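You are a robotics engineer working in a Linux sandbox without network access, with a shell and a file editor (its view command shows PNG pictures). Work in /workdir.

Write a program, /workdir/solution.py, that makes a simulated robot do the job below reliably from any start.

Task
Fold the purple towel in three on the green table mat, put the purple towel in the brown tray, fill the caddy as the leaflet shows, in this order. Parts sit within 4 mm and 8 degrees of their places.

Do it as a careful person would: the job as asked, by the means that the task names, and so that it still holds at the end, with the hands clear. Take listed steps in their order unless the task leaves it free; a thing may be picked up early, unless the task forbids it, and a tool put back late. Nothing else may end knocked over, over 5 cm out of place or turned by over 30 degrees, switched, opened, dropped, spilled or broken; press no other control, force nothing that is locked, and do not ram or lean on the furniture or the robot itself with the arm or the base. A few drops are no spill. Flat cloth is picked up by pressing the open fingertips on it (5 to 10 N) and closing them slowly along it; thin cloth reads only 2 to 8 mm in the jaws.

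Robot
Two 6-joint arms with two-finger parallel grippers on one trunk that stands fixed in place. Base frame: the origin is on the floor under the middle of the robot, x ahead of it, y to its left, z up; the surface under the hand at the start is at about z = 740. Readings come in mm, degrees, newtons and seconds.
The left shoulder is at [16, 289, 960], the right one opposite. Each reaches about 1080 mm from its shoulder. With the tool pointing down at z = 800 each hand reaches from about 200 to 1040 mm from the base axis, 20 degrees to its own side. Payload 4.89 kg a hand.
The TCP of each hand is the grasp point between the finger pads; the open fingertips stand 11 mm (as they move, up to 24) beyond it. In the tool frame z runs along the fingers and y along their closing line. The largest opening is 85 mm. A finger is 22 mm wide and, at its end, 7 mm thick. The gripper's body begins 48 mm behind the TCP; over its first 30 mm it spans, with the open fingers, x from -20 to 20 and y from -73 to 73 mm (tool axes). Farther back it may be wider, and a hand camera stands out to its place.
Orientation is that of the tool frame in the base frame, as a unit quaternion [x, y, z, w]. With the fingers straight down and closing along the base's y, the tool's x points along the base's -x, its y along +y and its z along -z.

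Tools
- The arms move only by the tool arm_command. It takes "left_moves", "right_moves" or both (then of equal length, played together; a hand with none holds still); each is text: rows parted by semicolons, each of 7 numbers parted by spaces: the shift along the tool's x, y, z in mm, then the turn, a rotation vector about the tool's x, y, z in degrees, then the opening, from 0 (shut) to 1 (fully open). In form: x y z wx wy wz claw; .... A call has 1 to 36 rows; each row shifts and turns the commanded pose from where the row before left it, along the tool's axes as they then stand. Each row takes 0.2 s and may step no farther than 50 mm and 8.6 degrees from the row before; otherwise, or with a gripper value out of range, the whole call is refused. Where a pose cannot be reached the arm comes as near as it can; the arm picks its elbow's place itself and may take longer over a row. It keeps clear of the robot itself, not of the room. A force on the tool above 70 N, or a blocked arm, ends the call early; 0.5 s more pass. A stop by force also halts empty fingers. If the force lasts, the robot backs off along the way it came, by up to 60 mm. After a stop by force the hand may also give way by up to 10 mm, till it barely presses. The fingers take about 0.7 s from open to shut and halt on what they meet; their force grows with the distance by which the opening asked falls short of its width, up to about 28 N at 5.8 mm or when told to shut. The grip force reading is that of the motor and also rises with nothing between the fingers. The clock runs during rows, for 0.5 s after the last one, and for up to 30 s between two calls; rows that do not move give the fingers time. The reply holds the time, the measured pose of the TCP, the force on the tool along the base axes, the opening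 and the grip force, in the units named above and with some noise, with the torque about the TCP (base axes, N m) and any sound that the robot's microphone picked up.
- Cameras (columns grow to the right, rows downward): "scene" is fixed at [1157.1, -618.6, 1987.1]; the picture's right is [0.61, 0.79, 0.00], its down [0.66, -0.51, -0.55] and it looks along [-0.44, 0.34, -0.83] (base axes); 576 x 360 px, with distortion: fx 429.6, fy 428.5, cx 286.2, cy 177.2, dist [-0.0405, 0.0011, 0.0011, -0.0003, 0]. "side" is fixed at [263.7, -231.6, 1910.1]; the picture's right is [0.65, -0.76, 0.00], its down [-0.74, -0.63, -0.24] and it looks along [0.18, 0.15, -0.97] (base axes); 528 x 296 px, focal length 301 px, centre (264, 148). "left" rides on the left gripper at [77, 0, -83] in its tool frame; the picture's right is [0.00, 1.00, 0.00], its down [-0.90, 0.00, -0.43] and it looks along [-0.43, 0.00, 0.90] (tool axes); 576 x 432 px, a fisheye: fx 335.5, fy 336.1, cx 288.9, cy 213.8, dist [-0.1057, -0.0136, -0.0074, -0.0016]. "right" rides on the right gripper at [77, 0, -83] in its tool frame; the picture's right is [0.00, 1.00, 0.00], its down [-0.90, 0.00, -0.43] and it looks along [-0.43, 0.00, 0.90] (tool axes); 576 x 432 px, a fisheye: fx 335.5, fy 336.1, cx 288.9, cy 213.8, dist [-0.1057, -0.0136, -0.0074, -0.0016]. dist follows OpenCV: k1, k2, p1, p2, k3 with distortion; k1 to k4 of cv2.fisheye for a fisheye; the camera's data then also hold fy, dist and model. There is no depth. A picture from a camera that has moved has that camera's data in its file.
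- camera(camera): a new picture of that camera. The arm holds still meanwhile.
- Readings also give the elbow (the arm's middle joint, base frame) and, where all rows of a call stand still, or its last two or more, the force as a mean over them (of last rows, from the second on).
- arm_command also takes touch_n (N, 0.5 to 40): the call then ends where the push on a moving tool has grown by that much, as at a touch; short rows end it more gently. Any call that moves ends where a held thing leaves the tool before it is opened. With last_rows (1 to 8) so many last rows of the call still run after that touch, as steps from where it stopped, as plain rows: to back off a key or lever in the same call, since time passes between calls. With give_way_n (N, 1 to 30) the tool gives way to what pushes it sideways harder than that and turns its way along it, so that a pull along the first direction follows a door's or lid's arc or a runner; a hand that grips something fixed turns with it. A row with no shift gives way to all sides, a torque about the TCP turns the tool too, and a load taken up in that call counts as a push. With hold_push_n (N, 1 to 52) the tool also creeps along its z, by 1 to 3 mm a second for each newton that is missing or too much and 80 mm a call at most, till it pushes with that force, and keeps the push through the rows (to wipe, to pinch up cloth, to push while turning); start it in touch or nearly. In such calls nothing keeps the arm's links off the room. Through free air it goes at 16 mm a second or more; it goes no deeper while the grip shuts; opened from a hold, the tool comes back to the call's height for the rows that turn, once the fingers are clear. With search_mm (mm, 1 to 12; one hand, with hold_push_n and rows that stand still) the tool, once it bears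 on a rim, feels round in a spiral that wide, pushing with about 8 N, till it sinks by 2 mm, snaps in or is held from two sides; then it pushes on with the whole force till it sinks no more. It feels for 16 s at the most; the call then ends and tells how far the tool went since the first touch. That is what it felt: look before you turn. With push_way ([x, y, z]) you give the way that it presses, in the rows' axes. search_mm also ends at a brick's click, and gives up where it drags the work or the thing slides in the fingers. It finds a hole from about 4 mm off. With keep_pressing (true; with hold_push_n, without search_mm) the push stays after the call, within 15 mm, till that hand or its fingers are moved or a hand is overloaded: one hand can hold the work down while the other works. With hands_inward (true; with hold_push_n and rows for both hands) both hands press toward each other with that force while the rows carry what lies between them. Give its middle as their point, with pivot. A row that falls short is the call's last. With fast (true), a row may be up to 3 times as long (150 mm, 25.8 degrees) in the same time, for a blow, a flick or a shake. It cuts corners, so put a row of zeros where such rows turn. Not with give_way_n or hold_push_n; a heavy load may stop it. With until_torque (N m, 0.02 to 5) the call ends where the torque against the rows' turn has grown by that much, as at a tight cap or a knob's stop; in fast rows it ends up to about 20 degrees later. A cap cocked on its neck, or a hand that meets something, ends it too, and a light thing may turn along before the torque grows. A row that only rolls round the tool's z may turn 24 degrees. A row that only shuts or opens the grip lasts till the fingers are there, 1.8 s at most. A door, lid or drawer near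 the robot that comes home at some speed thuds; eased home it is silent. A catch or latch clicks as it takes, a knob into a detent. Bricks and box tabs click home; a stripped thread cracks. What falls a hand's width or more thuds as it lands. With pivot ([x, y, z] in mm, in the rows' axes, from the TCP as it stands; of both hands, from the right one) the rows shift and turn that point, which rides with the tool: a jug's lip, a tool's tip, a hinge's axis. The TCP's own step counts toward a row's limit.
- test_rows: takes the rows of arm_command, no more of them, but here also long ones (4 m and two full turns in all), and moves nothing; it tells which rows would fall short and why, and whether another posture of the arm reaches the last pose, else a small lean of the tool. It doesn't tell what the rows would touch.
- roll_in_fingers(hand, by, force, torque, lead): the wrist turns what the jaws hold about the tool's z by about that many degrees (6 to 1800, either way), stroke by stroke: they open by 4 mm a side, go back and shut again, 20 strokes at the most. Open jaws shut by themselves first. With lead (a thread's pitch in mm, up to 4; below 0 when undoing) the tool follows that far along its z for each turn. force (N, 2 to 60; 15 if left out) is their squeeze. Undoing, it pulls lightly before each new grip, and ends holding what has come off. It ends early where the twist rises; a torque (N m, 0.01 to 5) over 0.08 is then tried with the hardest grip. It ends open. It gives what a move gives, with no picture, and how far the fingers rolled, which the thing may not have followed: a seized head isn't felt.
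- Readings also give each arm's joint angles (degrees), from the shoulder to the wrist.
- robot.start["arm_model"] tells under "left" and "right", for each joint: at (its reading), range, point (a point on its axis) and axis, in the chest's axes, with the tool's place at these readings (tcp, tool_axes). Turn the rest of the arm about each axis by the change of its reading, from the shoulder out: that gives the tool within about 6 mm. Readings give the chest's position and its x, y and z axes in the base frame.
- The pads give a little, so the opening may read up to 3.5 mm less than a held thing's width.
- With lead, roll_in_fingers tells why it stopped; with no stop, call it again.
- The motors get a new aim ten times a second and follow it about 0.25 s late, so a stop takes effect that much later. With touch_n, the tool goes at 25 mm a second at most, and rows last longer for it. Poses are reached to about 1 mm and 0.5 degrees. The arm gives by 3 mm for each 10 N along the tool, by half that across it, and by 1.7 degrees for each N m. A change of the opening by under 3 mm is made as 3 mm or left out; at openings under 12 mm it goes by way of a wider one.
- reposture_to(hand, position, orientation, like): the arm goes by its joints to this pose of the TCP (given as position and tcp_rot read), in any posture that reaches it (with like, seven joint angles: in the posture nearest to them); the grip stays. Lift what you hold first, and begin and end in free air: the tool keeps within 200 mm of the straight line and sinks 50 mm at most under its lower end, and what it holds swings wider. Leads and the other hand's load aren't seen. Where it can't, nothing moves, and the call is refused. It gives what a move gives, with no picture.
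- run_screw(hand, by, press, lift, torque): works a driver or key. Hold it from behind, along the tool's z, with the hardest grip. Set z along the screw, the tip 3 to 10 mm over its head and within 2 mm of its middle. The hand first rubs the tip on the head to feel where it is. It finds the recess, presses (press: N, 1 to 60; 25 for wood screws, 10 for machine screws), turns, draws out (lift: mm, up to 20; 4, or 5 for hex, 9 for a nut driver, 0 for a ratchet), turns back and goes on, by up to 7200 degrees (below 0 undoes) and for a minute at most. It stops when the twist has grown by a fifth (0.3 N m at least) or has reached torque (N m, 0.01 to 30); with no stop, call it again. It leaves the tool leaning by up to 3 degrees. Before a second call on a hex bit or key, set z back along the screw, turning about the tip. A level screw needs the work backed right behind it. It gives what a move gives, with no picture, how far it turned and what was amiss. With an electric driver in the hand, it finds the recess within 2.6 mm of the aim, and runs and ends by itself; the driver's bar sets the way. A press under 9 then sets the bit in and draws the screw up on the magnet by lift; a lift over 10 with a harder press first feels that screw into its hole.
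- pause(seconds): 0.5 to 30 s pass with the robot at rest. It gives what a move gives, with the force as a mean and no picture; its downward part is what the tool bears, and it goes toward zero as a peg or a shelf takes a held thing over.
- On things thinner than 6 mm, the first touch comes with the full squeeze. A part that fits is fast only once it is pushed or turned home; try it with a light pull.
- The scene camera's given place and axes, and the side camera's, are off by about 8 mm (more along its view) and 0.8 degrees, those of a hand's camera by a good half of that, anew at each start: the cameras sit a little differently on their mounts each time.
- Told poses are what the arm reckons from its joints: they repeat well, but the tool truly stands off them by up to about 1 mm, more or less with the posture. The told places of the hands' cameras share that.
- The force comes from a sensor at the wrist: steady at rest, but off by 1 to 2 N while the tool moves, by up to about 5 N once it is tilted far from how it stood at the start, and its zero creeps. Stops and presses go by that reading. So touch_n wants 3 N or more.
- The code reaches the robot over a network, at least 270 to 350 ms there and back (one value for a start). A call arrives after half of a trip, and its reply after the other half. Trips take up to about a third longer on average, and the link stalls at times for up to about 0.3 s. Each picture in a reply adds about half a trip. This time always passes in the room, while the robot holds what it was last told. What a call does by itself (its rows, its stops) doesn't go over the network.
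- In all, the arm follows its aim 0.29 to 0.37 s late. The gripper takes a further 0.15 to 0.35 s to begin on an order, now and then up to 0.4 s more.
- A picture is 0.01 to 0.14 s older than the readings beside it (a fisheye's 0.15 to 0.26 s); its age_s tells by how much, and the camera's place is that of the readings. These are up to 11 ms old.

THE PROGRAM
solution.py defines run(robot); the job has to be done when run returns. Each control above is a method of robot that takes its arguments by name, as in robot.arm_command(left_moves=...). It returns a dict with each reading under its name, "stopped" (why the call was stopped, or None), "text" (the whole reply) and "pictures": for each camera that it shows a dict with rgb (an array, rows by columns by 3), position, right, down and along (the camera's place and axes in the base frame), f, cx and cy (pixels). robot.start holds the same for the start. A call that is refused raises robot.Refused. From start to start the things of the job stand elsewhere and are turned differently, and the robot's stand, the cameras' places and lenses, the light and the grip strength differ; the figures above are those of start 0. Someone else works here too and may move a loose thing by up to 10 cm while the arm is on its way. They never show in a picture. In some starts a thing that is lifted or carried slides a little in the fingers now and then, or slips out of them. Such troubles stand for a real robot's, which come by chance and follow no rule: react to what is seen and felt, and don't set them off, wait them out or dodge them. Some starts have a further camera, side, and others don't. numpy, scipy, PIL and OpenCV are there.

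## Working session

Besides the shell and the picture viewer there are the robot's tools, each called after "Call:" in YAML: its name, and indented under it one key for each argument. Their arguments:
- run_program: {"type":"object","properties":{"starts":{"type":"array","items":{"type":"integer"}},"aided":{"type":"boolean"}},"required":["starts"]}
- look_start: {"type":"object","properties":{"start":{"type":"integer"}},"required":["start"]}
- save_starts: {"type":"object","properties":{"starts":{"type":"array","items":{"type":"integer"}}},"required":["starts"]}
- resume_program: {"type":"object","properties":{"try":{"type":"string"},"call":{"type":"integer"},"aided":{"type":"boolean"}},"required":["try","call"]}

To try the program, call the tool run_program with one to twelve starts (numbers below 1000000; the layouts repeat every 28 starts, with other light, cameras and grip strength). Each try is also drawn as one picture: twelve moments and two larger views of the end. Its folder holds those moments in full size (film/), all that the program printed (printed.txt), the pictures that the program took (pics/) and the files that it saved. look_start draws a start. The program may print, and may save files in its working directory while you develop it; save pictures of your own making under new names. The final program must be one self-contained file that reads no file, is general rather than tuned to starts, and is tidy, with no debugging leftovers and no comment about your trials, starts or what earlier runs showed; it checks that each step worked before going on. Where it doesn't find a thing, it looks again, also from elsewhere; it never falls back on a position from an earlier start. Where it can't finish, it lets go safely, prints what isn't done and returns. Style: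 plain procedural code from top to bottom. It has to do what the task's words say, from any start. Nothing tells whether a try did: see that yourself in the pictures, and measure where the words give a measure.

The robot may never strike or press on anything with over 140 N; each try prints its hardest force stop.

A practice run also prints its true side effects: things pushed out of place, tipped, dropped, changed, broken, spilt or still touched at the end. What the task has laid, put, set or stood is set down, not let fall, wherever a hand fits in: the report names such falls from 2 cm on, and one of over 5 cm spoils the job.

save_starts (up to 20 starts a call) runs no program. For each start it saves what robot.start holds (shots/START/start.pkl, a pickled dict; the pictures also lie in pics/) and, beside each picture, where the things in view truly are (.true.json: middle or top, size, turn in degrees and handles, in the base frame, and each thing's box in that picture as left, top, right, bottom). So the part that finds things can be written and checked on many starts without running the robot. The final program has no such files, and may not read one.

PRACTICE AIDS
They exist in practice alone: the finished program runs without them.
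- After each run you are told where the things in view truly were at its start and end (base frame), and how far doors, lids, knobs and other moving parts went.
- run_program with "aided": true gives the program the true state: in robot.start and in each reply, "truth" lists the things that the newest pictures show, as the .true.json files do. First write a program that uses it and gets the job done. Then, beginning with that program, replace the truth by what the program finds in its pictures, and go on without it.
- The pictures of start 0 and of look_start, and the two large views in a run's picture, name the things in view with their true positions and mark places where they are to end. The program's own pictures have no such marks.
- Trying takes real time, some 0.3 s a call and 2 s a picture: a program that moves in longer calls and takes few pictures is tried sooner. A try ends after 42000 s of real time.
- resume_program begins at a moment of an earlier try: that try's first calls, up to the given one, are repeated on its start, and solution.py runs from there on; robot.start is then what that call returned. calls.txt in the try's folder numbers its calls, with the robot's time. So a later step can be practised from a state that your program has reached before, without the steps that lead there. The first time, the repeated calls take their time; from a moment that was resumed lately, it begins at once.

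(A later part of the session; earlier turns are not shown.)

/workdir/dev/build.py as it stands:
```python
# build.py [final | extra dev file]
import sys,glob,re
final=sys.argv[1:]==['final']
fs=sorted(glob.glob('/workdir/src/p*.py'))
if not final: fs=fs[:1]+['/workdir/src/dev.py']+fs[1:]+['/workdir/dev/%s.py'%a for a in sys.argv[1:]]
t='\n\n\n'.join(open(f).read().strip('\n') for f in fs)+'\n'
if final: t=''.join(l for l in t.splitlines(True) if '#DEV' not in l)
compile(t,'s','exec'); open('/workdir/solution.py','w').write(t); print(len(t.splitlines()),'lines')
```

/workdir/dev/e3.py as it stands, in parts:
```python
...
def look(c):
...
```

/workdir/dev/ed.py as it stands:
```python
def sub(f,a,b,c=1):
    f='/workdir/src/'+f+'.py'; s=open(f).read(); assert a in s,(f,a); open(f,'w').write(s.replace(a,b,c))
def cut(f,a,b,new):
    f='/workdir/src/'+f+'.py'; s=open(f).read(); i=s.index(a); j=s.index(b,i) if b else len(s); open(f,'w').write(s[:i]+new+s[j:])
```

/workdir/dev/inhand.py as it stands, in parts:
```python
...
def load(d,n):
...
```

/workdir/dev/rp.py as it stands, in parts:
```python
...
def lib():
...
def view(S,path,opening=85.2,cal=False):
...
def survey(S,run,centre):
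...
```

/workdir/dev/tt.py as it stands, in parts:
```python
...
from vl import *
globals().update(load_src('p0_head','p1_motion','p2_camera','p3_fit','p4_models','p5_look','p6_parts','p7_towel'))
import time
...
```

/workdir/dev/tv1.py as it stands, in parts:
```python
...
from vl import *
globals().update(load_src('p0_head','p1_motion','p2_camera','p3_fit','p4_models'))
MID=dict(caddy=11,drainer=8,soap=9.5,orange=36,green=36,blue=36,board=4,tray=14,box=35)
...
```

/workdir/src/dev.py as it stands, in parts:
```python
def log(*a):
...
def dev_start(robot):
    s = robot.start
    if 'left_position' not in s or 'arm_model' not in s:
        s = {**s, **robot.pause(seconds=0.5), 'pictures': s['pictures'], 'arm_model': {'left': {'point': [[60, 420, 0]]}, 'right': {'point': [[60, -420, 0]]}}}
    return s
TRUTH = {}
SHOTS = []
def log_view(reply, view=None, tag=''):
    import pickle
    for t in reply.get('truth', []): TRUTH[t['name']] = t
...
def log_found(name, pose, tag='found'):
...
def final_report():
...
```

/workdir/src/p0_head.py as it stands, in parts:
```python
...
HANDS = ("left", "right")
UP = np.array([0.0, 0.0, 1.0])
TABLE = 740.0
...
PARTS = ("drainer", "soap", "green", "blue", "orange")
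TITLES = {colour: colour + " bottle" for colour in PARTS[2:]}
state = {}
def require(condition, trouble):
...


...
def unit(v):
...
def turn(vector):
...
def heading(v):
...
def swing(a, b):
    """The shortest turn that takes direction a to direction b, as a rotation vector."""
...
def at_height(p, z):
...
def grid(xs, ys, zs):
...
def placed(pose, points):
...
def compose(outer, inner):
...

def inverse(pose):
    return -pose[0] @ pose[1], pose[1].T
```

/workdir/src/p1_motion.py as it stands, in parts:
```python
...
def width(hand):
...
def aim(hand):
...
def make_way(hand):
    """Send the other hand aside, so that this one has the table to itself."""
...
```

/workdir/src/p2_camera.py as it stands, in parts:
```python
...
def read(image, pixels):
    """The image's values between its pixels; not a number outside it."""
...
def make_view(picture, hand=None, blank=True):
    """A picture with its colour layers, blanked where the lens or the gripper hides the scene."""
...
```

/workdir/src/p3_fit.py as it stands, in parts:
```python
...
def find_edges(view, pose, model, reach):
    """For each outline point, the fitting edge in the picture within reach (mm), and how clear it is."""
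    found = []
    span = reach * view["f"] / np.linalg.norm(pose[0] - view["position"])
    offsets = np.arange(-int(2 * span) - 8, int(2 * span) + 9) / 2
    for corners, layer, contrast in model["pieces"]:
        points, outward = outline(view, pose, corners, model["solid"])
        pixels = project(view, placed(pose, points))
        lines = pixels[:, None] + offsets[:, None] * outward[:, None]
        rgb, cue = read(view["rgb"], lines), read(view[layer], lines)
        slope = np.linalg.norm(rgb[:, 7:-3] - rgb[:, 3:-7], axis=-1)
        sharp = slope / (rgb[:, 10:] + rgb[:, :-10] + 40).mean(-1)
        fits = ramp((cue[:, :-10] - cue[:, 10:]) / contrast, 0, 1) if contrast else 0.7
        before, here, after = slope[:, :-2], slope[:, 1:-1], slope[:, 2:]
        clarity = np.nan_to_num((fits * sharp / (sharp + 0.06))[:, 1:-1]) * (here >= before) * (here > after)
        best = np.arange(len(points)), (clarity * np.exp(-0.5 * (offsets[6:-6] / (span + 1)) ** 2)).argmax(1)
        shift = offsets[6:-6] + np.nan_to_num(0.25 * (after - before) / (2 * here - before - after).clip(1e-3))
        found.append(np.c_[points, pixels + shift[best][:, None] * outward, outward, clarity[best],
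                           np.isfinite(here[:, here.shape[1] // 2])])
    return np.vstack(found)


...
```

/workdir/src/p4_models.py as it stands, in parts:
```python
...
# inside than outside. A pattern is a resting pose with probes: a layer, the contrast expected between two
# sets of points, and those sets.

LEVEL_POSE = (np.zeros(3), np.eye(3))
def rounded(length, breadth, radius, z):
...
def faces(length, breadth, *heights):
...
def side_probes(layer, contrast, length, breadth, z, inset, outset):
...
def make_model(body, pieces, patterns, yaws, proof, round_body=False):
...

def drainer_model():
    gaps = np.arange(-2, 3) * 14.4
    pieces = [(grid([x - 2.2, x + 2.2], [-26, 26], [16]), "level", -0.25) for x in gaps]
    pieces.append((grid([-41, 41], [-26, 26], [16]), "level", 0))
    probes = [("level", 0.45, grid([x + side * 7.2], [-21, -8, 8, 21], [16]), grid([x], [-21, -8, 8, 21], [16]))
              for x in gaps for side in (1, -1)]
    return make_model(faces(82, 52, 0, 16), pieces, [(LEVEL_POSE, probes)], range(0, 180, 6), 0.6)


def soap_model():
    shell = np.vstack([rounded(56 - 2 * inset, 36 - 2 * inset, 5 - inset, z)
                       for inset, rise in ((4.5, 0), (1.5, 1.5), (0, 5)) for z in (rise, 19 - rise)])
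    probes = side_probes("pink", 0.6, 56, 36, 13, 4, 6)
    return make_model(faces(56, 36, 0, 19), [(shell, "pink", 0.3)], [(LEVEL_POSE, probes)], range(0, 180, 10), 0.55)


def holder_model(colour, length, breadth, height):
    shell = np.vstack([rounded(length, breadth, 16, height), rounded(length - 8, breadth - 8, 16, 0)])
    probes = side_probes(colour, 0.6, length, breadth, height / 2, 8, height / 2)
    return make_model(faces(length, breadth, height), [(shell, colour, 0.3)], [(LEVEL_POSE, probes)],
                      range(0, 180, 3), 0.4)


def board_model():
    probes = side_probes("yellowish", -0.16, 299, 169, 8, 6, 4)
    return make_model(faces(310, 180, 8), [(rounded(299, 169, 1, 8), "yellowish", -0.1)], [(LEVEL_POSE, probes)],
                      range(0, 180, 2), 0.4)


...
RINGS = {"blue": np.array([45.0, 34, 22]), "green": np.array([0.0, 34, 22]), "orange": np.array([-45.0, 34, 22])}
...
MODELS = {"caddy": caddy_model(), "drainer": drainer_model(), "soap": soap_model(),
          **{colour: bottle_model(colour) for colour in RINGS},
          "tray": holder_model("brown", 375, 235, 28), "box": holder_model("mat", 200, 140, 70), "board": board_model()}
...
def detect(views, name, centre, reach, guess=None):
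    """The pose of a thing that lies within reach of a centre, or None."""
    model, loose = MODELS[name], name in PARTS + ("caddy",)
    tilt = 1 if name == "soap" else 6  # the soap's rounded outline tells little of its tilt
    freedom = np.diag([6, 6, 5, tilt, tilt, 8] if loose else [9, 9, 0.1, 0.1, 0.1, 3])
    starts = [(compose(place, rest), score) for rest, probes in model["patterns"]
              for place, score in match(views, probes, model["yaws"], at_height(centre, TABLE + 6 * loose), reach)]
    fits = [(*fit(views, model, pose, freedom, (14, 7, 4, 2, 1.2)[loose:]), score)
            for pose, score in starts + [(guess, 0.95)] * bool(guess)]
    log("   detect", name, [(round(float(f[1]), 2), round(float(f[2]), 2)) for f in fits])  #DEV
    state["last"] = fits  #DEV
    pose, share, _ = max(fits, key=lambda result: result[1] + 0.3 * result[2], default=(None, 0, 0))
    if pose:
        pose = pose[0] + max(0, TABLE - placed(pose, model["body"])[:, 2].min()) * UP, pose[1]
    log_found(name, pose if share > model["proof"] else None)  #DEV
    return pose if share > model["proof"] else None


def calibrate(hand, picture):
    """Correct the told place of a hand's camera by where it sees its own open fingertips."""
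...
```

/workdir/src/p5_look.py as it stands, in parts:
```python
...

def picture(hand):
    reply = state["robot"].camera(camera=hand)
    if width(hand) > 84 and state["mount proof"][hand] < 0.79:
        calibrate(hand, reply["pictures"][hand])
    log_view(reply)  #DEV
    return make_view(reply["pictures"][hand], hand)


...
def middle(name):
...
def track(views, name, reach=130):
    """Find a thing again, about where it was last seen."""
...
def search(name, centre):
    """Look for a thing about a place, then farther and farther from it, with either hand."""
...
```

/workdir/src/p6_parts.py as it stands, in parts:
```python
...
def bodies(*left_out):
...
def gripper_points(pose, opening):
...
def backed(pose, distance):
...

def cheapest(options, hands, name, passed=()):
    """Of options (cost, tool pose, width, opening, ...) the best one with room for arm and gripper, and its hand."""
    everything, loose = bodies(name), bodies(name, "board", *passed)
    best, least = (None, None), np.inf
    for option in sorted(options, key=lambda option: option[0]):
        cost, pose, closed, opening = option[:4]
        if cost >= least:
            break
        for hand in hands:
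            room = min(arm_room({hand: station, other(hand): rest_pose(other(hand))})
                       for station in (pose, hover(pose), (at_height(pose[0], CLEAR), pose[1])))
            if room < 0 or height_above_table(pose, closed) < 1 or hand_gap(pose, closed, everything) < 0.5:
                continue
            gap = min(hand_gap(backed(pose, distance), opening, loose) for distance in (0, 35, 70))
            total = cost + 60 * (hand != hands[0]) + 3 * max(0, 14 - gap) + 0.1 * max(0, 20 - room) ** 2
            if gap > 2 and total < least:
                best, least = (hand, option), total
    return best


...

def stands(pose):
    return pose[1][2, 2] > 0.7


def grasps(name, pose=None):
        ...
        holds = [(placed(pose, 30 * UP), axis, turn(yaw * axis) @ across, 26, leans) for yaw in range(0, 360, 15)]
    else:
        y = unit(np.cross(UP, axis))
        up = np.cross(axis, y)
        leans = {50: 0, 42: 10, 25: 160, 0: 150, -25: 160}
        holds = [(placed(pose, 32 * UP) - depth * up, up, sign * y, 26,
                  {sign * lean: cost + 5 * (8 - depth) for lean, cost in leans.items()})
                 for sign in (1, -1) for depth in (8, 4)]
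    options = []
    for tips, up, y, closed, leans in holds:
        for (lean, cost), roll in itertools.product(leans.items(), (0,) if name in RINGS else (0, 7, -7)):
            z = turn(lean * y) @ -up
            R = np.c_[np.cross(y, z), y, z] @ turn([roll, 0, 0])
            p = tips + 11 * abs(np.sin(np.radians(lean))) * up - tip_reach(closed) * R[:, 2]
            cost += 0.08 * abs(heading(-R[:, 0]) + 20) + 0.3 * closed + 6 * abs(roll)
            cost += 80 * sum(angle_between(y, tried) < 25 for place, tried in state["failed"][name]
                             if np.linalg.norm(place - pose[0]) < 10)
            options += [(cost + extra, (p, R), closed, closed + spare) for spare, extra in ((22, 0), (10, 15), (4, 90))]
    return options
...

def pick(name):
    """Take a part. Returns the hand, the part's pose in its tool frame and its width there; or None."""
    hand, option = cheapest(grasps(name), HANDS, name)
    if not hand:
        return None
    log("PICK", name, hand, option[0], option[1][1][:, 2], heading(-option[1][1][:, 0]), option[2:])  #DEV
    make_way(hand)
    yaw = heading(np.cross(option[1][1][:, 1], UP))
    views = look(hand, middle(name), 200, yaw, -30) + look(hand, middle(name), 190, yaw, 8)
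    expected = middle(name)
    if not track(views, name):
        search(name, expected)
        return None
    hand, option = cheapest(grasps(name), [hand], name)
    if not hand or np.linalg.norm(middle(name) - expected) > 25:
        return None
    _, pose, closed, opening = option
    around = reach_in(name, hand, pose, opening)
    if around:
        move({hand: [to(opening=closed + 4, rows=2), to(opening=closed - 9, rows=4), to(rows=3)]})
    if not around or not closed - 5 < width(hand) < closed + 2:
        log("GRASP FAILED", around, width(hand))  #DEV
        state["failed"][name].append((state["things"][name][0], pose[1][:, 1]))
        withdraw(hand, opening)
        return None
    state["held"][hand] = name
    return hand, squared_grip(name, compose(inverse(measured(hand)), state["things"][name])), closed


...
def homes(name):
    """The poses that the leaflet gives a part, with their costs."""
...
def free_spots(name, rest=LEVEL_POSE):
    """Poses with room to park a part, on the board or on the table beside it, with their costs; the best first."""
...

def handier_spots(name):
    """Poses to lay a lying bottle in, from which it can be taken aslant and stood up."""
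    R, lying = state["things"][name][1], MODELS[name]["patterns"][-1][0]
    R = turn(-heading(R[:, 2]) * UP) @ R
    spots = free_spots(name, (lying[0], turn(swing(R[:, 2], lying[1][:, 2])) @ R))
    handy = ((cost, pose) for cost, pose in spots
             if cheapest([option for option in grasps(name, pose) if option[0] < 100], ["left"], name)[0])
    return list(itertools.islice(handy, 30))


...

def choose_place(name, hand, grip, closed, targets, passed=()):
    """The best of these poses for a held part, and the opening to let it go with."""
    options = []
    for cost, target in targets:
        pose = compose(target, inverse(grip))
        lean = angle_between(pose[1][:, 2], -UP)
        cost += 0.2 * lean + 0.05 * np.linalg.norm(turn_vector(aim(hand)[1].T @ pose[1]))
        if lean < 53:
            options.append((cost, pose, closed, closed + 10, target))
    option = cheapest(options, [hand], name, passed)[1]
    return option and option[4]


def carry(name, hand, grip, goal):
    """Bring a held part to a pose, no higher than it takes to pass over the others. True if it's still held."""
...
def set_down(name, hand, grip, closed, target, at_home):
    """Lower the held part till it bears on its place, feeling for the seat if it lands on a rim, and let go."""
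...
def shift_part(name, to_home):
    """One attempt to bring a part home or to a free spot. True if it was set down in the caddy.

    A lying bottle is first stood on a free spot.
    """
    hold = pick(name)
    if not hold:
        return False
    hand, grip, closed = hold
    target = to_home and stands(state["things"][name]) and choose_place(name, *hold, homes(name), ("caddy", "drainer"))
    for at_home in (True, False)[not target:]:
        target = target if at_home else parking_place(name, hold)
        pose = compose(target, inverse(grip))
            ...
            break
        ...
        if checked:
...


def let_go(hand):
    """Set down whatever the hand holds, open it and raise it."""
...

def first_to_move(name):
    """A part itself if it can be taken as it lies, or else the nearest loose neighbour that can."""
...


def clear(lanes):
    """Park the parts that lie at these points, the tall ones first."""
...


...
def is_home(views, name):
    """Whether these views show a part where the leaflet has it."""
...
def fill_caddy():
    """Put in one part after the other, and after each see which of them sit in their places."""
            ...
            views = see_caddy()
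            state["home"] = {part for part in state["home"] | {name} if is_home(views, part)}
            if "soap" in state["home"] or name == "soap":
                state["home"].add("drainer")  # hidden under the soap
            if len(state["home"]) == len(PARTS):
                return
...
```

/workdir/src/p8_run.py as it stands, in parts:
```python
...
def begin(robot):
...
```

```bash
cd /workdir && python3 - <<'E'
import sys; sys.path.insert(0,'dev')
from ed import *
sub('p3_fit','''    for corners, layer, contrast in model["pieces"]:
''','''    for corners, layer, contrast in model.get(posture(pose), model["pieces"]):
''')
sub('p0_head','''def inverse(pose):
    return -pose[0] @ pose[1], pose[1].T
''','''def inverse(pose):
    return -pose[0] @ pose[1], pose[1].T


def posture(pose):
    return "upright" if pose[1][2, 2] > 0.7 else "upturned" if pose[1][2, 2] < -0.7 else "tipped"
''')
sub('p4_models','''# sets of points, and those sets.
''','''# sets of points, and those sets. A thing that looks different when tipped or upturned has other pieces for that.
''')
cut('p4_models','def drainer_model','def holder_model','''def drainer_model():
    gaps = np.arange(-2, 3) * 14.4

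    def slots(reach, z):
        return [(grid([x - 2.2, x + 2.2], [-reach, reach], [z]), "level", -0.25) for x in gaps]

    def stripes(ys, z):
        return [("level", 0.45, grid([x + side * 7.2], ys, [z]), grid([x], ys, [z])) for x in gaps for side in (1, -1)]

    rails = [("level", 0.45, grid(gaps, [side * 21], [16]), grid(gaps, [side * 11], [8])) for side in (1, -1)]
    patterns = [(LEVEL_POSE, stripes([-21, -8, 8, 21], 16)),
                ((16 * UP, turn([180, 0, 0])), stripes([-10, 0, 10], 8) + 2 * rails)]
    model = make_model(faces(82, 52, 0, 16), slots(26, 16) + [(grid([-41, 41], [-26, 26], [16]), "level", 0)],
                       patterns, range(0, 180, 6), 0.6)
    model["upturned"] = slots(16, 8) + [(grid([-41, 41], [side * 16, side * 26], [0]), "level", 0) for side in (1, -1)]
    model["tipped"] = [(grid([-41, 41], [-26, 26], [0, 16]), "level", 0)]
    return model


def soap_model():
    shell = np.vstack([rounded(56 - 2 * inset, 36 - 2 * inset, 5 - inset, z)
                       for inset, rise in ((4.5, 0), (1.5, 1.5), (0, 5)) for z in (rise, 19 - rise)])
    patterns = [(LEVEL_POSE, side_probes("pink", 0.6, 56, 36, 13, 4, 6)),
                ((np.array([0, 9.5, 18]), turn([90, 0, 0])), side_probes("pink", 0.6, 56, 19, 20, 4, 10))]
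    return make_model(faces(56, 36, 0, 19), [(shell, "pink", 0.3)], patterns, range(0, 180, 10), 0.55)


''')
sub('p4_models','''    pose, share, _ = max(fits, key=lambda result: result[1] + 0.3 * result[2], default=(None, 0, 0))
    if pose:
        pose = pose[0] + max(0, TABLE - placed(pose, model["body"])[:, 2].min()) * UP, pose[1]
    log_found(name, pose if share > model["proof"] else None)  #DEV
    return pose if share > model["proof"] else None
''','''    pose, share, score = max(fits, key=lambda result: result[1] + 0.3 * result[2], default=(None, 0, 0))
    as_expected = bool(guess) and score == 1 and np.linalg.norm(pose[0] - guess[0]) < 10
    if share < model["proof"] - 0.1 * as_expected:
        log_found(name, None)  #DEV
        return None
    log_found(name, pose)  #DEV
    return pose[0] + max(0, TABLE - placed(pose, model["body"])[:, 2].min()) * UP, pose[1]
''')
E
cat > /tmp/u.py <<'E'
import sys; sys.path.insert(0,'dev')
from rp import *
S=lib(); np.set_printoptions(precision=1,suppress=True,linewidth=200)
survey(S,'runs/061_start1347',[485,76,740])
P='runs/061_start1347/pics/%d_left.png'
for ids in ((209,211),(214,216),(233,235),(252,254),(264,266),(276,278),(288,290),(307,309)):
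    vs=[view(S,P%i) for i in ids]
    p=S.detect(vs,'drainer',np.array([430,80,740.] if ids[0]<300 else [640,0,740.]),(130,130)); print(ids,p and (S.placed(p,8*S.UP),p[1][:,2].round(2).tolist()),[(round(float(f[1]),2),round(float(f[2]),2),round(f[0][1][2,2])) for f in S.state['last']])
E
python3 /tmp/u.py
time OMP_NUM_THREADS=1 timeout 500 python3 dev/bench.py none,over soap,drainer survey,close ; python3 - <<'E'
import pickle,numpy as np
R=pickle.load(open('/tmp/bench.pkl','rb'))
for n in ('soap','drainer'):
 for k in ('survey','close'):
  for c in ('none','over'):
    b=lambda r,u:max([f[0]+.3*f[1]-.3 for f in r['fits'] if (f[2]==1)==u],default=0)
    print(n,k,c,sorted((round(b(r,True)-b(r,False),2),round(b(r,True),2),r['s']) for r in R if r['n']==n and r['kind']==k and r['cond']==c)[:6])
E
```

```text
(209, 211) (array([423.4,  83.2, 754.3]), [-0.02, 0.01, -1.0]) [(0.59, 1.0, 1), (0.61, 0.98, 1), (0.62, 0.95, 1), (0.56, 0.92, 1), (0.93, 1.0, -1), (0.83, 0.94, -1), (0.84, 0.91, -1), (0.92, 0.78, -1)]
(214, 216) (array([425.3,  82.5, 756. ]), [0.01, 0.01, -1.0]) [(0.6, 1.0, 1), (0.56, 0.97, 1), (0.68, 0.97, 1), (0.49, 0.86, 1), (0.94, 1.0, -1), (0.81, 0.9, -1), (0.81, 0.83, -1), (0.65, 0.72, -1)]
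(233, 235) (array([423.5,  82.4, 754.6]), [0.0, -0.0, -1.0]) [(0.63, 1.0, 1), (0.63, 1.0, 1), (0.66, 0.99, 1), (0.49, 0.94, 1), (0.95, 1.0, -1), (0.84, 0.94, -1), (0.83, 0.93, -1), (0.55, 0.74, -1)]
(252, 254) (array([424. ,  82.4, 755.3]), [0.01, 0.0, -1.0]) [(0.7, 1.0, 1), (0.67, 0.99, 1), (0.6, 0.98, 1), (0.41, 0.92, 1), (0.98, 1.0, -1), (0.98, 0.99, -1), (0.88, 0.96, -1), (0.86, 0.95, -1)]
(264, 266) (array([423.1,  82.5, 755. ]), [0.0, 0.0, -1.0]) [(0.69, 1.0, 1), (0.63, 0.97, 1), (0.69, 0.97, 1), (0.4, 0.91, 1), (0.95, 1.0, -1), (0.83, 0.93, -1), (0.83, 0.91, -1), (0.62, 0.89, -1)]
(276, 278) (array([421. ,  82. , 754.5]), [0.01, -0.0, -1.0]) [(0.7, 1.0, 1), (0.65, 0.99, 1), (0.66, 0.97, 1), (0.64, 0.94, 1), (0.95, 1.0, -1), (0.85, 0.95, -1), (0.85, 0.95, -1), (0.87, 0.9, -1)]
(288, 290) (array([420.2,  82.2, 755.3]), [-0.01, 0.0, -1.0]) [(0.67, 1.0, 1), (0.59, 0.98, 1), (0.63, 0.98, 1), (0.4, 0.95, 1), (0.97, 1.0, -1), (0.97, 0.95, -1), (0.83, 0.94, -1), (0.85, 0.91, -1)]
(307, 309) (array([645.2,   6.7, 764.5]), [0.01, -0.01, -1.0]) [(0.73, 1.0, 1), (0.64, 0.98, 1), (0.66, 0.95, 1), (0.48, 0.89, 1), (0.9, 1.0, -1), (0.76, 0.94, -1), (0.74, 0.92, -1), (0.54, 0.73, -1)]
none survey drainer 25 none [] bad []
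none survey soap 25 none [8, 23] bad []
none close drainer 34 none [] bad []
none close soap 48 none [] bad [(9, 3, -13)]
over survey drainer 25 none [25] bad [(1, 16, 160)]
over survey soap 25 none [2, 8, 21, 4, 17, 23] bad []
over close drainer 34 none [] bad [(5, 5, -1)]
over close soap 48 none [21, 4, 17] bad [(10, 4, 0), (9, 3, -13)]
soap survey none [(-0.01, 0.43, 23), (0.1, 0.28, 8), (0.23, 0.8, 12), (0.28, 0.77, 25), (0.28, 0.92, 17), (0.29, 0.85, 2)]
soap survey over [(0.0, 0.46, 17), (0.0, 0.51, 4), (0.02, 0.5, 23), (0.03, 0.48, 21), (0.05, 0.52, 2), (0.18, 0.68, 12)]
soap close none [(0.3, 0.76, 4), (0.35, 0.75, 26), (0.36, 0.73, 10), (0.38, 0.81, 17), (0.4, 0.89, 9), (0.43, 0.92, 16)]
soap close over [(0.01, 0.33, 17), (0.13, 0.46, 4), (0.22, 0.48, 21), (0.26, 0.63, 2), (0.29, 0.66, 12), (0.34, 0.67, 26)]
drainer survey none [(0.11, 0.84, 8), (0.11, 0.91, 4), (0.11, 0.94, 0), (0.12, 0.87, 12), (0.13, 0.91, 16), (0.13, 0.92, 27)]
drainer survey over [(-0.01, 0.68, 1), (0.0, 0.59, 25), (0.02, 0.73, 23), (0.02, 0.75, 3), (0.03, 0.71, 12), (0.03, 0.73, 10)]
drainer close none [(0.12, 0.84, 2), (0.16, 0.88, 2), (0.16, 0.92, 16), (0.17, 0.92, 16), (0.2, 0.89, 24), (0.21, 0.88, 5)]
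drainer close over [(0.04, 0.72, 5), (0.09, 0.82, 2), (0.15, 0.77, 2), (0.15, 0.81, 12), (0.16, 0.92, 16), (0.17, 0.83, 19)]
real	1m22.197s
user	2m35.444s
sys	0m4.361s
```

```bash
cd /workdir && python3 - <<'E'
import sys; sys.path.insert(0,'dev')
from ed import *
cut('p6_parts','def stands(pose)','    options = []\n    for tips','''STRAIGHT = {0: 0, 12: 15, -12: 15, 25: 40, -25: 40}  # leans of the tool, with their costs
ASLANT = {50: 0, -50: 0, 42: 10, -42: 10}  # these leave room to turn the part by a right angle


def flat_holds(name, pose):
    """Holds on the drainer or soap: (fingertips' place, up, closing line, width, leans)."""
    lengthwise, across, up = pose[1].T * (-1 if posture(pose) == "upturned" else 1)
    upright = posture(pose) == "upright"
    tips = placed(pose, MODELS[name]["body"].mean(0)) + (1 if name == "drainer" and upright else -3.5) * up
    sides = [(across, 52)] if name == "drainer" else [(across, 36), (lengthwise, 56)]
    return [(tips, up, sign * y, closed, STRAIGHT if upright else ASLANT) for y, closed in sides for sign in (1, -1)]


def bottle_holds(pose):
    _, across, axis = pose[1].T
    if posture(pose) == "upright":
        return [(placed(pose, 30 * UP), axis, turn(yaw * axis) @ across, 26, STRAIGHT) for yaw in range(0, 360, 15)]
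    y = unit(np.cross(UP, axis))
    up, leans = np.cross(axis, y), {50: 0, 42: 10, 25: 160, 0: 150, -25: 160}
    return [(placed(pose, 32 * UP) - depth * up, up, sign * y, 26,
             {sign * lean: cost + 5 * (8 - depth) for lean, cost in leans.items()})
            for sign in (1, -1) for depth in (8, 4)]


def grasps(name, pose=None):
    """Ways to take a part as it lies, or in another pose: (cost, tool pose, width between the pads, opening)."""
    pose = pose or state["things"][name]
    holds, rolls = (bottle_holds(pose), (0,)) if name in RINGS else (flat_holds(name, pose), (0, 7, -7))
''')
sub('p6_parts','(0,) if name in RINGS else (0, 7, -7)):','rolls):')
sub('p6_parts','''def cheapest(options, hands, name, passed=()):
    """Of options (cost, tool pose, width, opening, ...) the best one with room for arm and gripper, and its hand."""
    everything, loose = bodies(name), bodies(name, "board", *passed)
''','''def cheapest(options, hands, left_out, passed=()):
    """Of options (cost, tool pose, width, opening, ...) the best one with room for arm and gripper, and its hand."""
    everything, loose = bodies(*left_out), bodies(*left_out, "board", *passed)
''')
cut('p6_parts','def pick(name)','    _, pose, closed, opening = option','''def close_views(name, hand="left", yaw=-30):
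    make_way(hand)
    return look(hand, middle(name), 200, yaw, -30) + look(hand, middle(name), 190, yaw, 8)


def found_again(name, views):
    """Bring a part's pose up to date, wherever it lies by now. True if that is about where it was expected."""
    expected = middle(name)
    if track(views, name):
        return np.linalg.norm(middle(name) - expected) < 25
    search(name, expected)
    return False


def pick(name):
    """Take a part. Returns the hand, the part's pose in its tool frame and its width there; or None."""
    hand, option = cheapest(grasps(name), HANDS, [name])
    log("PICK", name, hand, option and (option[0], option[1][1][:, 2], heading(-option[1][1][:, 0]), option[2:]))  #DEV
    if not hand or not found_again(name, close_views(name, hand, heading(np.cross(option[1][1][:, 1], UP)))):
        return None
    hand, option = cheapest(grasps(name), [hand], [name])
    if not hand:
        return None
''')
cut('p6_parts','def handier_spots','def choose_place','''def handier_spots(name, hand):
    """Poses from which a held part can be righted with a new grip: a bottle lying another way, a flat part on end."""
    R, body = state["things"][name][1], MODELS[name]["body"]
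    if name in RINGS:
        R = turn(-heading(R[:, 2]) * UP) @ R
        R = turn(swing(R[:, 2], np.eye(3)[0])) @ R
    else:
        R = turn([0, 90 * np.sign(aim(hand)[1][:, 2] @ R[:, 0]), 0])
    spots = free_spots(name, (-at_height(R @ body.mean(0), (body @ R[2]).min()), R))
    handy = ((cost, pose) for cost, pose in spots
             if cheapest([option for option in grasps(name, pose) if option[0] < 100], ["left"], [name])[0])
    return list(itertools.islice(handy, 30))


def parking_place(name, hold):
    return (choose_place(name, *hold, free_spots(name)) or choose_place(name, *hold, handier_spots(name, hold[0]))
            or state["things"][name])


''')
sub('p6_parts','cheapest(options, [hand], name, passed)','cheapest(options, [hand], [name], passed)')
sub('p6_parts','A lying bottle is first stood on a free spot.','A part that is not upright is first righted on a free spot.')
sub('p6_parts','''    target = to_home and stands(state["things"][name]) and choose_place(name, *hold, homes(name), ("caddy", "drainer"))
''','''    ready = to_home and posture(state["things"][name]) == "upright"
    target = ready and choose_place(name, *hold, homes(name), ("caddy", "drainer"))
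''')
cut('p6_parts','def first_to_move','def clear(lanes)','''def can_take(name):
    return bool(cheapest(grasps(name), HANDS, [name])[0])


def first_to_move(name):
    """A part itself if it can be taken as it lies, or else the loose neighbour that is most in the hand's way."""
    if not can_take(name):
        found_again(name, close_views(name))
    if can_take(name):
        return name
    loose = [part for part in PARTS if part in state["things"] and part not in {name, *state["home"]}]
    option = cheapest(grasps(name), HANDS, [name, *loose])[1]
    part = None
    if option:
        lane = np.vstack([gripper_points(backed(option[1], distance), option[3]) for distance in (0, 70)])
        state["lanes"] = cKDTree(np.vstack([state["lanes"].data, lane]))
        loose.sort(key=lambda part: np.linalg.norm(lane - middle(part), axis=1).min())
        part = next(filter(can_take, loose), None)
    require(part, f"no hand gets round the {TITLES.get(name, name)}")
    return part


''')
sub('p6_parts','''            state["home"] = {part for part in state["home"] | {name} if is_home(views, part)}
            if "soap" in state["home"] or name == "soap":
                state["home"].add("drainer")  # hidden under the soap
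''','''            hidden = {"drainer"} if "soap" in {name, *state["home"]} else set()
            state["home"] = hidden | {part for part in {name, *state["home"]} - hidden
                                      if is_home(views, part) or is_home(close_views(part), part)}
''')
sub('p5_look','''def picture(hand):
    reply = state["robot"].camera(camera=hand)
    if width(hand) > 84 and state["mount proof"][hand] < 0.79:
        calibrate(hand, reply["pictures"][hand])
    log_view(reply)  #DEV
    return make_view(reply["pictures"][hand], hand)
''','''def burnt_out(shot):
    return (shot["rgb"][..., 1] > 248).mean()


def picture(hand):
    """A view from a hand's camera. The exposure wavers, so an overexposed picture is taken again."""
    shots = []
    while len(shots) < 6 and all(burnt_out(shot) > 0.1 for shot in shots):
        shots.append(state["robot"].camera(camera=hand)["pictures"][hand])
    shot = min(shots, key=burnt_out)
    if width(hand) > 84 and state["mount proof"][hand] < 0.79:
        calibrate(hand, shot)
    log_view({"pictures": {hand: shot}}, None, [round(float(burnt_out(s)), 2) for s in shots])  #DEV
    return make_view(shot, hand)
''')
s=open('src/dev.py').read()
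s=s.replace('''    s = robot.start
''','''    s = robot.start
    camera = robot.camera
    def logged_camera(**k):
        reply = camera(**k)
        for t in reply.get('truth', []): TRUTH[t['name']] = t
        return reply
    robot.camera = logged_camera
''',1)
open('src/dev.py','w').write(s)
E
grep -n "stands(" src/*.py; cat > dev/x14.py <<'E'
# spoil the drainer (upturned) and the soap (on its side), then fill the caddy
def spoil(name, steps):
    global flat_holds
    keep = flat_holds
    for k in range(steps):
        def holds(name, pose):
            L, A, Z = pose[1].T; c = placed(pose, MODELS[name]["body"].mean(0)); up = Z if k == 0 else -Z
            y, closed = (A, 52) if name == 'drainer' else (L, 56)
            return [(c - 3.5 * up, up, s * y, closed, ASLANT) for s in (1, -1)]
        flat_holds = holds
        for _ in range(4):
            flat_holds = holds
            part = first_to_move(name)
            if part != name:
                flat_holds = keep; shift_part(part, False); continue
            hold = pick(name)
            if hold: break
        flat_holds = keep
        hand, grip, closed = hold
        R0, body = state['things'][name][1], MODELS[name]['body']
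        if name == 'soap': R = turn([-90 * np.sign(aim(hand)[1][:, 2] @ R0[:, 1]), 0, 0])
        elif k == 0: R = turn([0, 90 * np.sign(aim(hand)[1][:, 2] @ R0[:, 0]), 0])
        else: R = turn([180, 0, 0])
        target = choose_place(name, *hold, free_spots(name, (-at_height(R @ body.mean(0), (body @ R[2]).min()), R)))
        pose = compose(target, inverse(grip)); log('SPOIL', name, k, target[0])
        if carry(name, hand, grip, (pose[0] + 28 * UP, pose[1])): set_down(name, hand, grip, closed, target, False)
        else: let_go(hand); break
    del state['things'][name]
def run(robot):
    begin(robot)
    for t in robot.start['truth']: TRUTH[t['name']] = t
    m = np.array(TRUTH['green table mat']['top']); state['table end'] = m[1] - 600
    survey(m + (-20, 335, 0))
    state['lanes'] = cKDTree(m + grid(range(-150, 151, 5), range(100, 225, 5), [5]))
    for name, steps in (('drainer', 2), ('soap', 1)):
        try: spoil(name, steps); search(name, middle('board'))
        except Exception as e:
            print('spoil failed', name, repr(e))
            if state['held']['left']: let_go('left')
    log('SPOILT')
    try: fill_caddy()
    except RuntimeError as e: print(e)
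    final_report()
E
python3 dev/build.py x14
```

```text
1723 lines
```

Call:
run_program:
  starts: [500002,500075,500004,500039]
  aided: true

```text
start 500002: the program ran to its end; ended at 292 s after 128 calls; force stops 0; side effects: none; picture: runs/067_start500002/film.png
truly, at the start (base frame, mm): purple towel middle [605.0, -209.0, 743.0], its own corners [[449.0, -433.0, 744.0], [747.0, -436.0, 743.0], [755.0, 6.0, 745.0], [457.0, 9.0, 743.0]], 100% lying open; green table mat top [605.0, -210.0, 740.0], turned -90.0 degrees; tray top [602.0, -614.0, 745.0], turned -103.0 degrees; white soap caddy middle [715.0, 124.0, 759.0], turned 169.0 degrees; slatted drainer middle [529.0, 227.0, 756.0], turned -74.0 degrees; pink soap middle [511.0, 109.0, 757.0], turned 172.0 degrees; small orange bottle middle [596.0, 89.0, 784.0], turned -74.0 degrees; small green bottle middle [632.0, -19.0, 781.0], turned -116.0 degrees; small blue bottle middle [445.0, 50.0, 776.0], turned -146.0 degrees; caddy board middle [638.0, 141.0, 744.0], turned -91.0 degrees; brown tray middle [602.0, -614.0, 754.0], turned -103.0 degrees; green linen box middle [733.0, 324.0, 775.0], turned -88.0 degrees
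truly, at the end (base frame, mm): purple towel middle [605.0, -209.0, 743.0], its own corners [[449.0, -433.0, 744.0], [747.0, -436.0, 743.0], [755.0, 6.0, 745.0], [457.0, 9.0, 743.0]], 100% lying open; green table mat top [605.0, -210.0, 740.0], turned -90.0 degrees; tray top [602.0, -614.0, 745.0], turned -103.0 degrees; white soap caddy middle [715.0, 124.0, 759.0], turned 169.0 degrees; slatted drainer middle [534.0, 296.0, 781.0], turned 60.0 degrees; pink soap middle [521.0, 168.0, 766.0], turned 120.0 degrees; small orange bottle middle [596.0, 89.0, 784.0], turned -74.0 degrees; small green bottle middle [632.0, -19.0, 781.0], turned -116.0 degrees; small blue bottle middle [445.0, 50.0, 776.0], turned -146.0 degrees; brown tray middle [602.0, -614.0, 754.0], turned -103.0 degrees
the drainer was not found

start 500075: the program ran to its end; ended at 174 s after 83 calls; force stops 0; side effects: none; picture: runs/067_start500075/film.png
truly, at the start (base frame, mm): purple towel middle [554.0, -209.0, 747.0], its own corners [[408.0, -426.0, 764.0], [698.0, -427.0, 766.0], [703.0, 5.0, 744.0], [410.0, 2.0, 761.0]], 98% lying open; green table mat top [555.0, -210.0, 740.0], turned -90.0 degrees; tray top [561.0, -514.0, 745.0], turned -105.0 degrees; white soap caddy middle [675.0, 98.0, 759.0], turned 34.0 degrees; slatted drainer middle [378.0, 166.0, 753.0], turned 120.0 degrees; pink soap middle [456.0, -19.0, 749.0], turned -171.0 degrees; small orange bottle middle [471.0, 121.0, 784.0], turned 65.0 degrees; small green bottle middle [549.0, 4.0, 757.0], turned 1.0 degrees; small blue bottle middle [522.0, 193.0, 784.0], turned -108.0 degrees; brown tray middle [561.0, -514.0, 754.0], turned -105.0 degrees; caddy board middle [546.0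, 135.0, 744.0], turned -89.0 degrees; green linen box middle [710.0, 320.0, 775.0], turned -90.0 degrees
truly, at the end (base frame, mm): purple towel middle [554.0, -209.0, 747.0], its own corners [[408.0, -426.0, 764.0], [698.0, -427.0, 766.0], [703.0, 5.0, 744.0], [410.0, 2.0, 761.0]], 98% lying open; green table mat top [555.0, -210.0, 740.0], turned -90.0 degrees; tray top [561.0, -514.0, 745.0], turned -105.0 degrees; white soap caddy middle [675.0, 98.0, 759.0], turned 34.0 degrees; slatted drainer middle [442.0, 159.0, 756.0], turned 61.0 degrees; pink soap middle [456.0, -19.0, 749.0], turned -171.0 degrees; small orange bottle middle [507.0, 120.0, 784.0], turned 64.0 degrees; small green bottle middle [549.0, 4.0, 757.0], turned 1.0 degrees; small blue bottle middle [522.0, 193.0, 784.0], turned -108.0 degrees; caddy board middle [546.0, 135.0, 744.0], turned -89.0 degrees; brown tray middle [561.0, -514.0, 754.0], turned -105.0 degrees; green linen box middle [710.0, 320.0, 775.0], turned -90.0 degrees
spoil failed soap KeyError('soap')
no hand gets round the drainer

start 500004: the program ran to its end; ended at 279 s after 154 calls; force stops 0; side effects: none; picture: runs/067_start500004/film.png
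truly, at the start (base frame, mm): purple towel middle [554.0, -159.0, 746.0], its own corners [[405.0, -375.0, 771.0], [694.0, -387.0, 743.0], [703.0, 56.0, 744.0], [410.0, 51.0, 756.0]], 99% lying open; green table mat top [555.0, -160.0, 740.0], turned -90.0 degrees; tray top [565.0, -483.0, 745.0], turned -105.0 degrees; white soap caddy middle [658.0, 169.0, 759.0], turned -91.0 degrees; slatted drainer middle [403.0, 252.0, 753.0], turned -91.0 degrees; pink soap middle [451.0, 27.0, 749.0], turned -134.0 degrees; small orange bottle middle [575.0, 35.0, 758.0], turned -3.0 degrees; small green bottle middle [493.0, 131.0, 784.0], turned 1.0 degrees; small blue bottle middle [504.0, 229.0, 784.0], turned -136.0 degrees; caddy board middle [557.0, 172.0, 744.0], turned -91.0 degrees; brown tray middle [565.0, -483.0, 754.0], turned -105.0 degrees; green linen box middle [688.0, 373.0, 775.0], turned -89.0 degrees; leaflet middle [916.0, -50.0, 873.0], turned -84.0 degrees
truly, at the end (base frame, mm): purple towel middle [554.0, -159.0, 746.0], its own corners [[405.0, -375.0, 771.0], [694.0, -387.0, 743.0], [703.0, 56.0, 744.0], [410.0, 51.0, 756.0]], 99% lying open; green table mat top [555.0, -160.0, 740.0], turned -90.0 degrees; tray top [565.0, -483.0, 745.0], turned -105.0 degrees; white soap caddy middle [659.0, 170.0, 759.0], turned -91.0 degrees; slatted drainer middle [635.0, 170.0, 765.0], turned -91.0 degrees; pink soap middle [451.0, 27.0, 749.0], turned -134.0 degrees; small orange bottle middle [575.0, 35.0, 758.0], turned -3.0 degrees; small green bottle middle [493.0, 131.0, 784.0], turned 1.0 degrees; small blue bottle middle [504.0, 229.0, 784.0], turned -136.0 degrees; brown tray middle [565.0, -483.0, 754.0], turned -105.0 degrees; green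 linen box middle [688.0, 373.0, 775.0], turned -89.0 degrees; caddy board middle [557.0, 172.0, 744.0], turned -91.0 degrees; leaflet middle [916.0, -50.0, 873.0], turned -84.0 degrees
spoil failed drainer TypeError("'NoneType' object is not subscriptable")
spoil failed soap KeyError('soap')
no hand gets round the soap

start 500039: the program ran to its end; ended at 810 s after 393 calls; force stops 0; side effects: none; picture: runs/067_start500039/film.png
truly, at the start (base frame, mm): purple towel middle [405.0, -160.0, 743.0], its own corners [[249.0, -383.0, 744.0], [547.0, -386.0, 743.0], [552.0, 56.0, 744.0], [258.0, 59.0, 743.0]], 100% lying open; green table mat top [405.0, -160.0, 740.0], turned -90.0 degrees; tray top [404.0, -529.0, 745.0], turned -82.0 degrees; white soap caddy middle [482.0, 185.0, 759.0], turned -90.0 degrees; slatted drainer middle [249.0, 244.0, 756.0], turned -72.0 degrees; pink soap middle [318.0, 133.0, 757.0], turned 83.0 degrees; small orange bottle middle [462.0, 83.0, 762.0], turned -78.0 degrees; small green bottle middle [358.0, 195.0, 784.0], turned 97.0 degrees; small blue bottle middle [350.0, 247.0, 784.0], turned -90.0 degrees; brown tray middle [404.0, -529.0, 754.0], turned -82.0 degrees; teal t-shirt middle [740.0, -663.0, 770.0], its own corners (two of the hem, then the upper outer ends) [[686.0, -679.0, 741.0], [698.0, -617.0, 741.0], [722.0, -567.0, 741.0], [785.0, -681.0, 741.0]], the middle of its top edge [728.0, -612.0, 773.0], 21% lying open; caddy board middle [390.0, 185.0, 744.0], turned -90.0 degrees; green linen box middle [559.0, 371.0, 775.0], turned -92.0 degrees; leaflet middle [752.0, -45.0, 873.0], turned -76.0 degrees
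truly, at the end (base frame, mm): purple towel middle [405.0, -160.0, 743.0], its own corners [[249.0, -383.0, 744.0], [547.0, -386.0, 743.0], [553.0, 55.0, 744.0], [268.0, 59.0, 743.0]], 100% lying open; green table mat top [405.0, -160.0, 740.0], turned -90.0 degrees; tray top [404.0, -529.0, 745.0], turned -82.0 degrees; white soap caddy middle [483.0, 185.0, 759.0], turned -90.0 degrees; slatted drainer middle [458.0, 185.0, 765.0], turned -90.0 degrees; pink soap middle [459.0, 185.0, 782.0], turned 90.0 degrees; small orange bottle middle [517.0, 231.0, 793.0], turned -141.0 degrees; small green bottle middle [516.0, 185.0, 793.0], turned 82.0 degrees; small blue bottle middle [516.0, 140.0, 793.0], turned -87.0 degrees; caddy board middle [390.0, 185.0, 744.0], turned -90.0 degrees; green linen box middle [559.0, 371.0, 775.0], turned -92.0 degrees; brown tray middle [404.0, -529.0, 754.0], turned -82.0 degrees; leaflet middle [752.0, -45.0, 873.0], turned -76.0 degrees; teal t-shirt middle [740.0, -663.0, 770.0], its own corners (two of the hem, then the upper outer ends) [[686.0, -679.0, 741.0], [698.0, -617.0, 741.0], [722.0, -567.0, 741.0], [785.0, -681.0, 741.0]], the middle of its top edge [728.0, -612.0, 773.0], 21% lying open
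```

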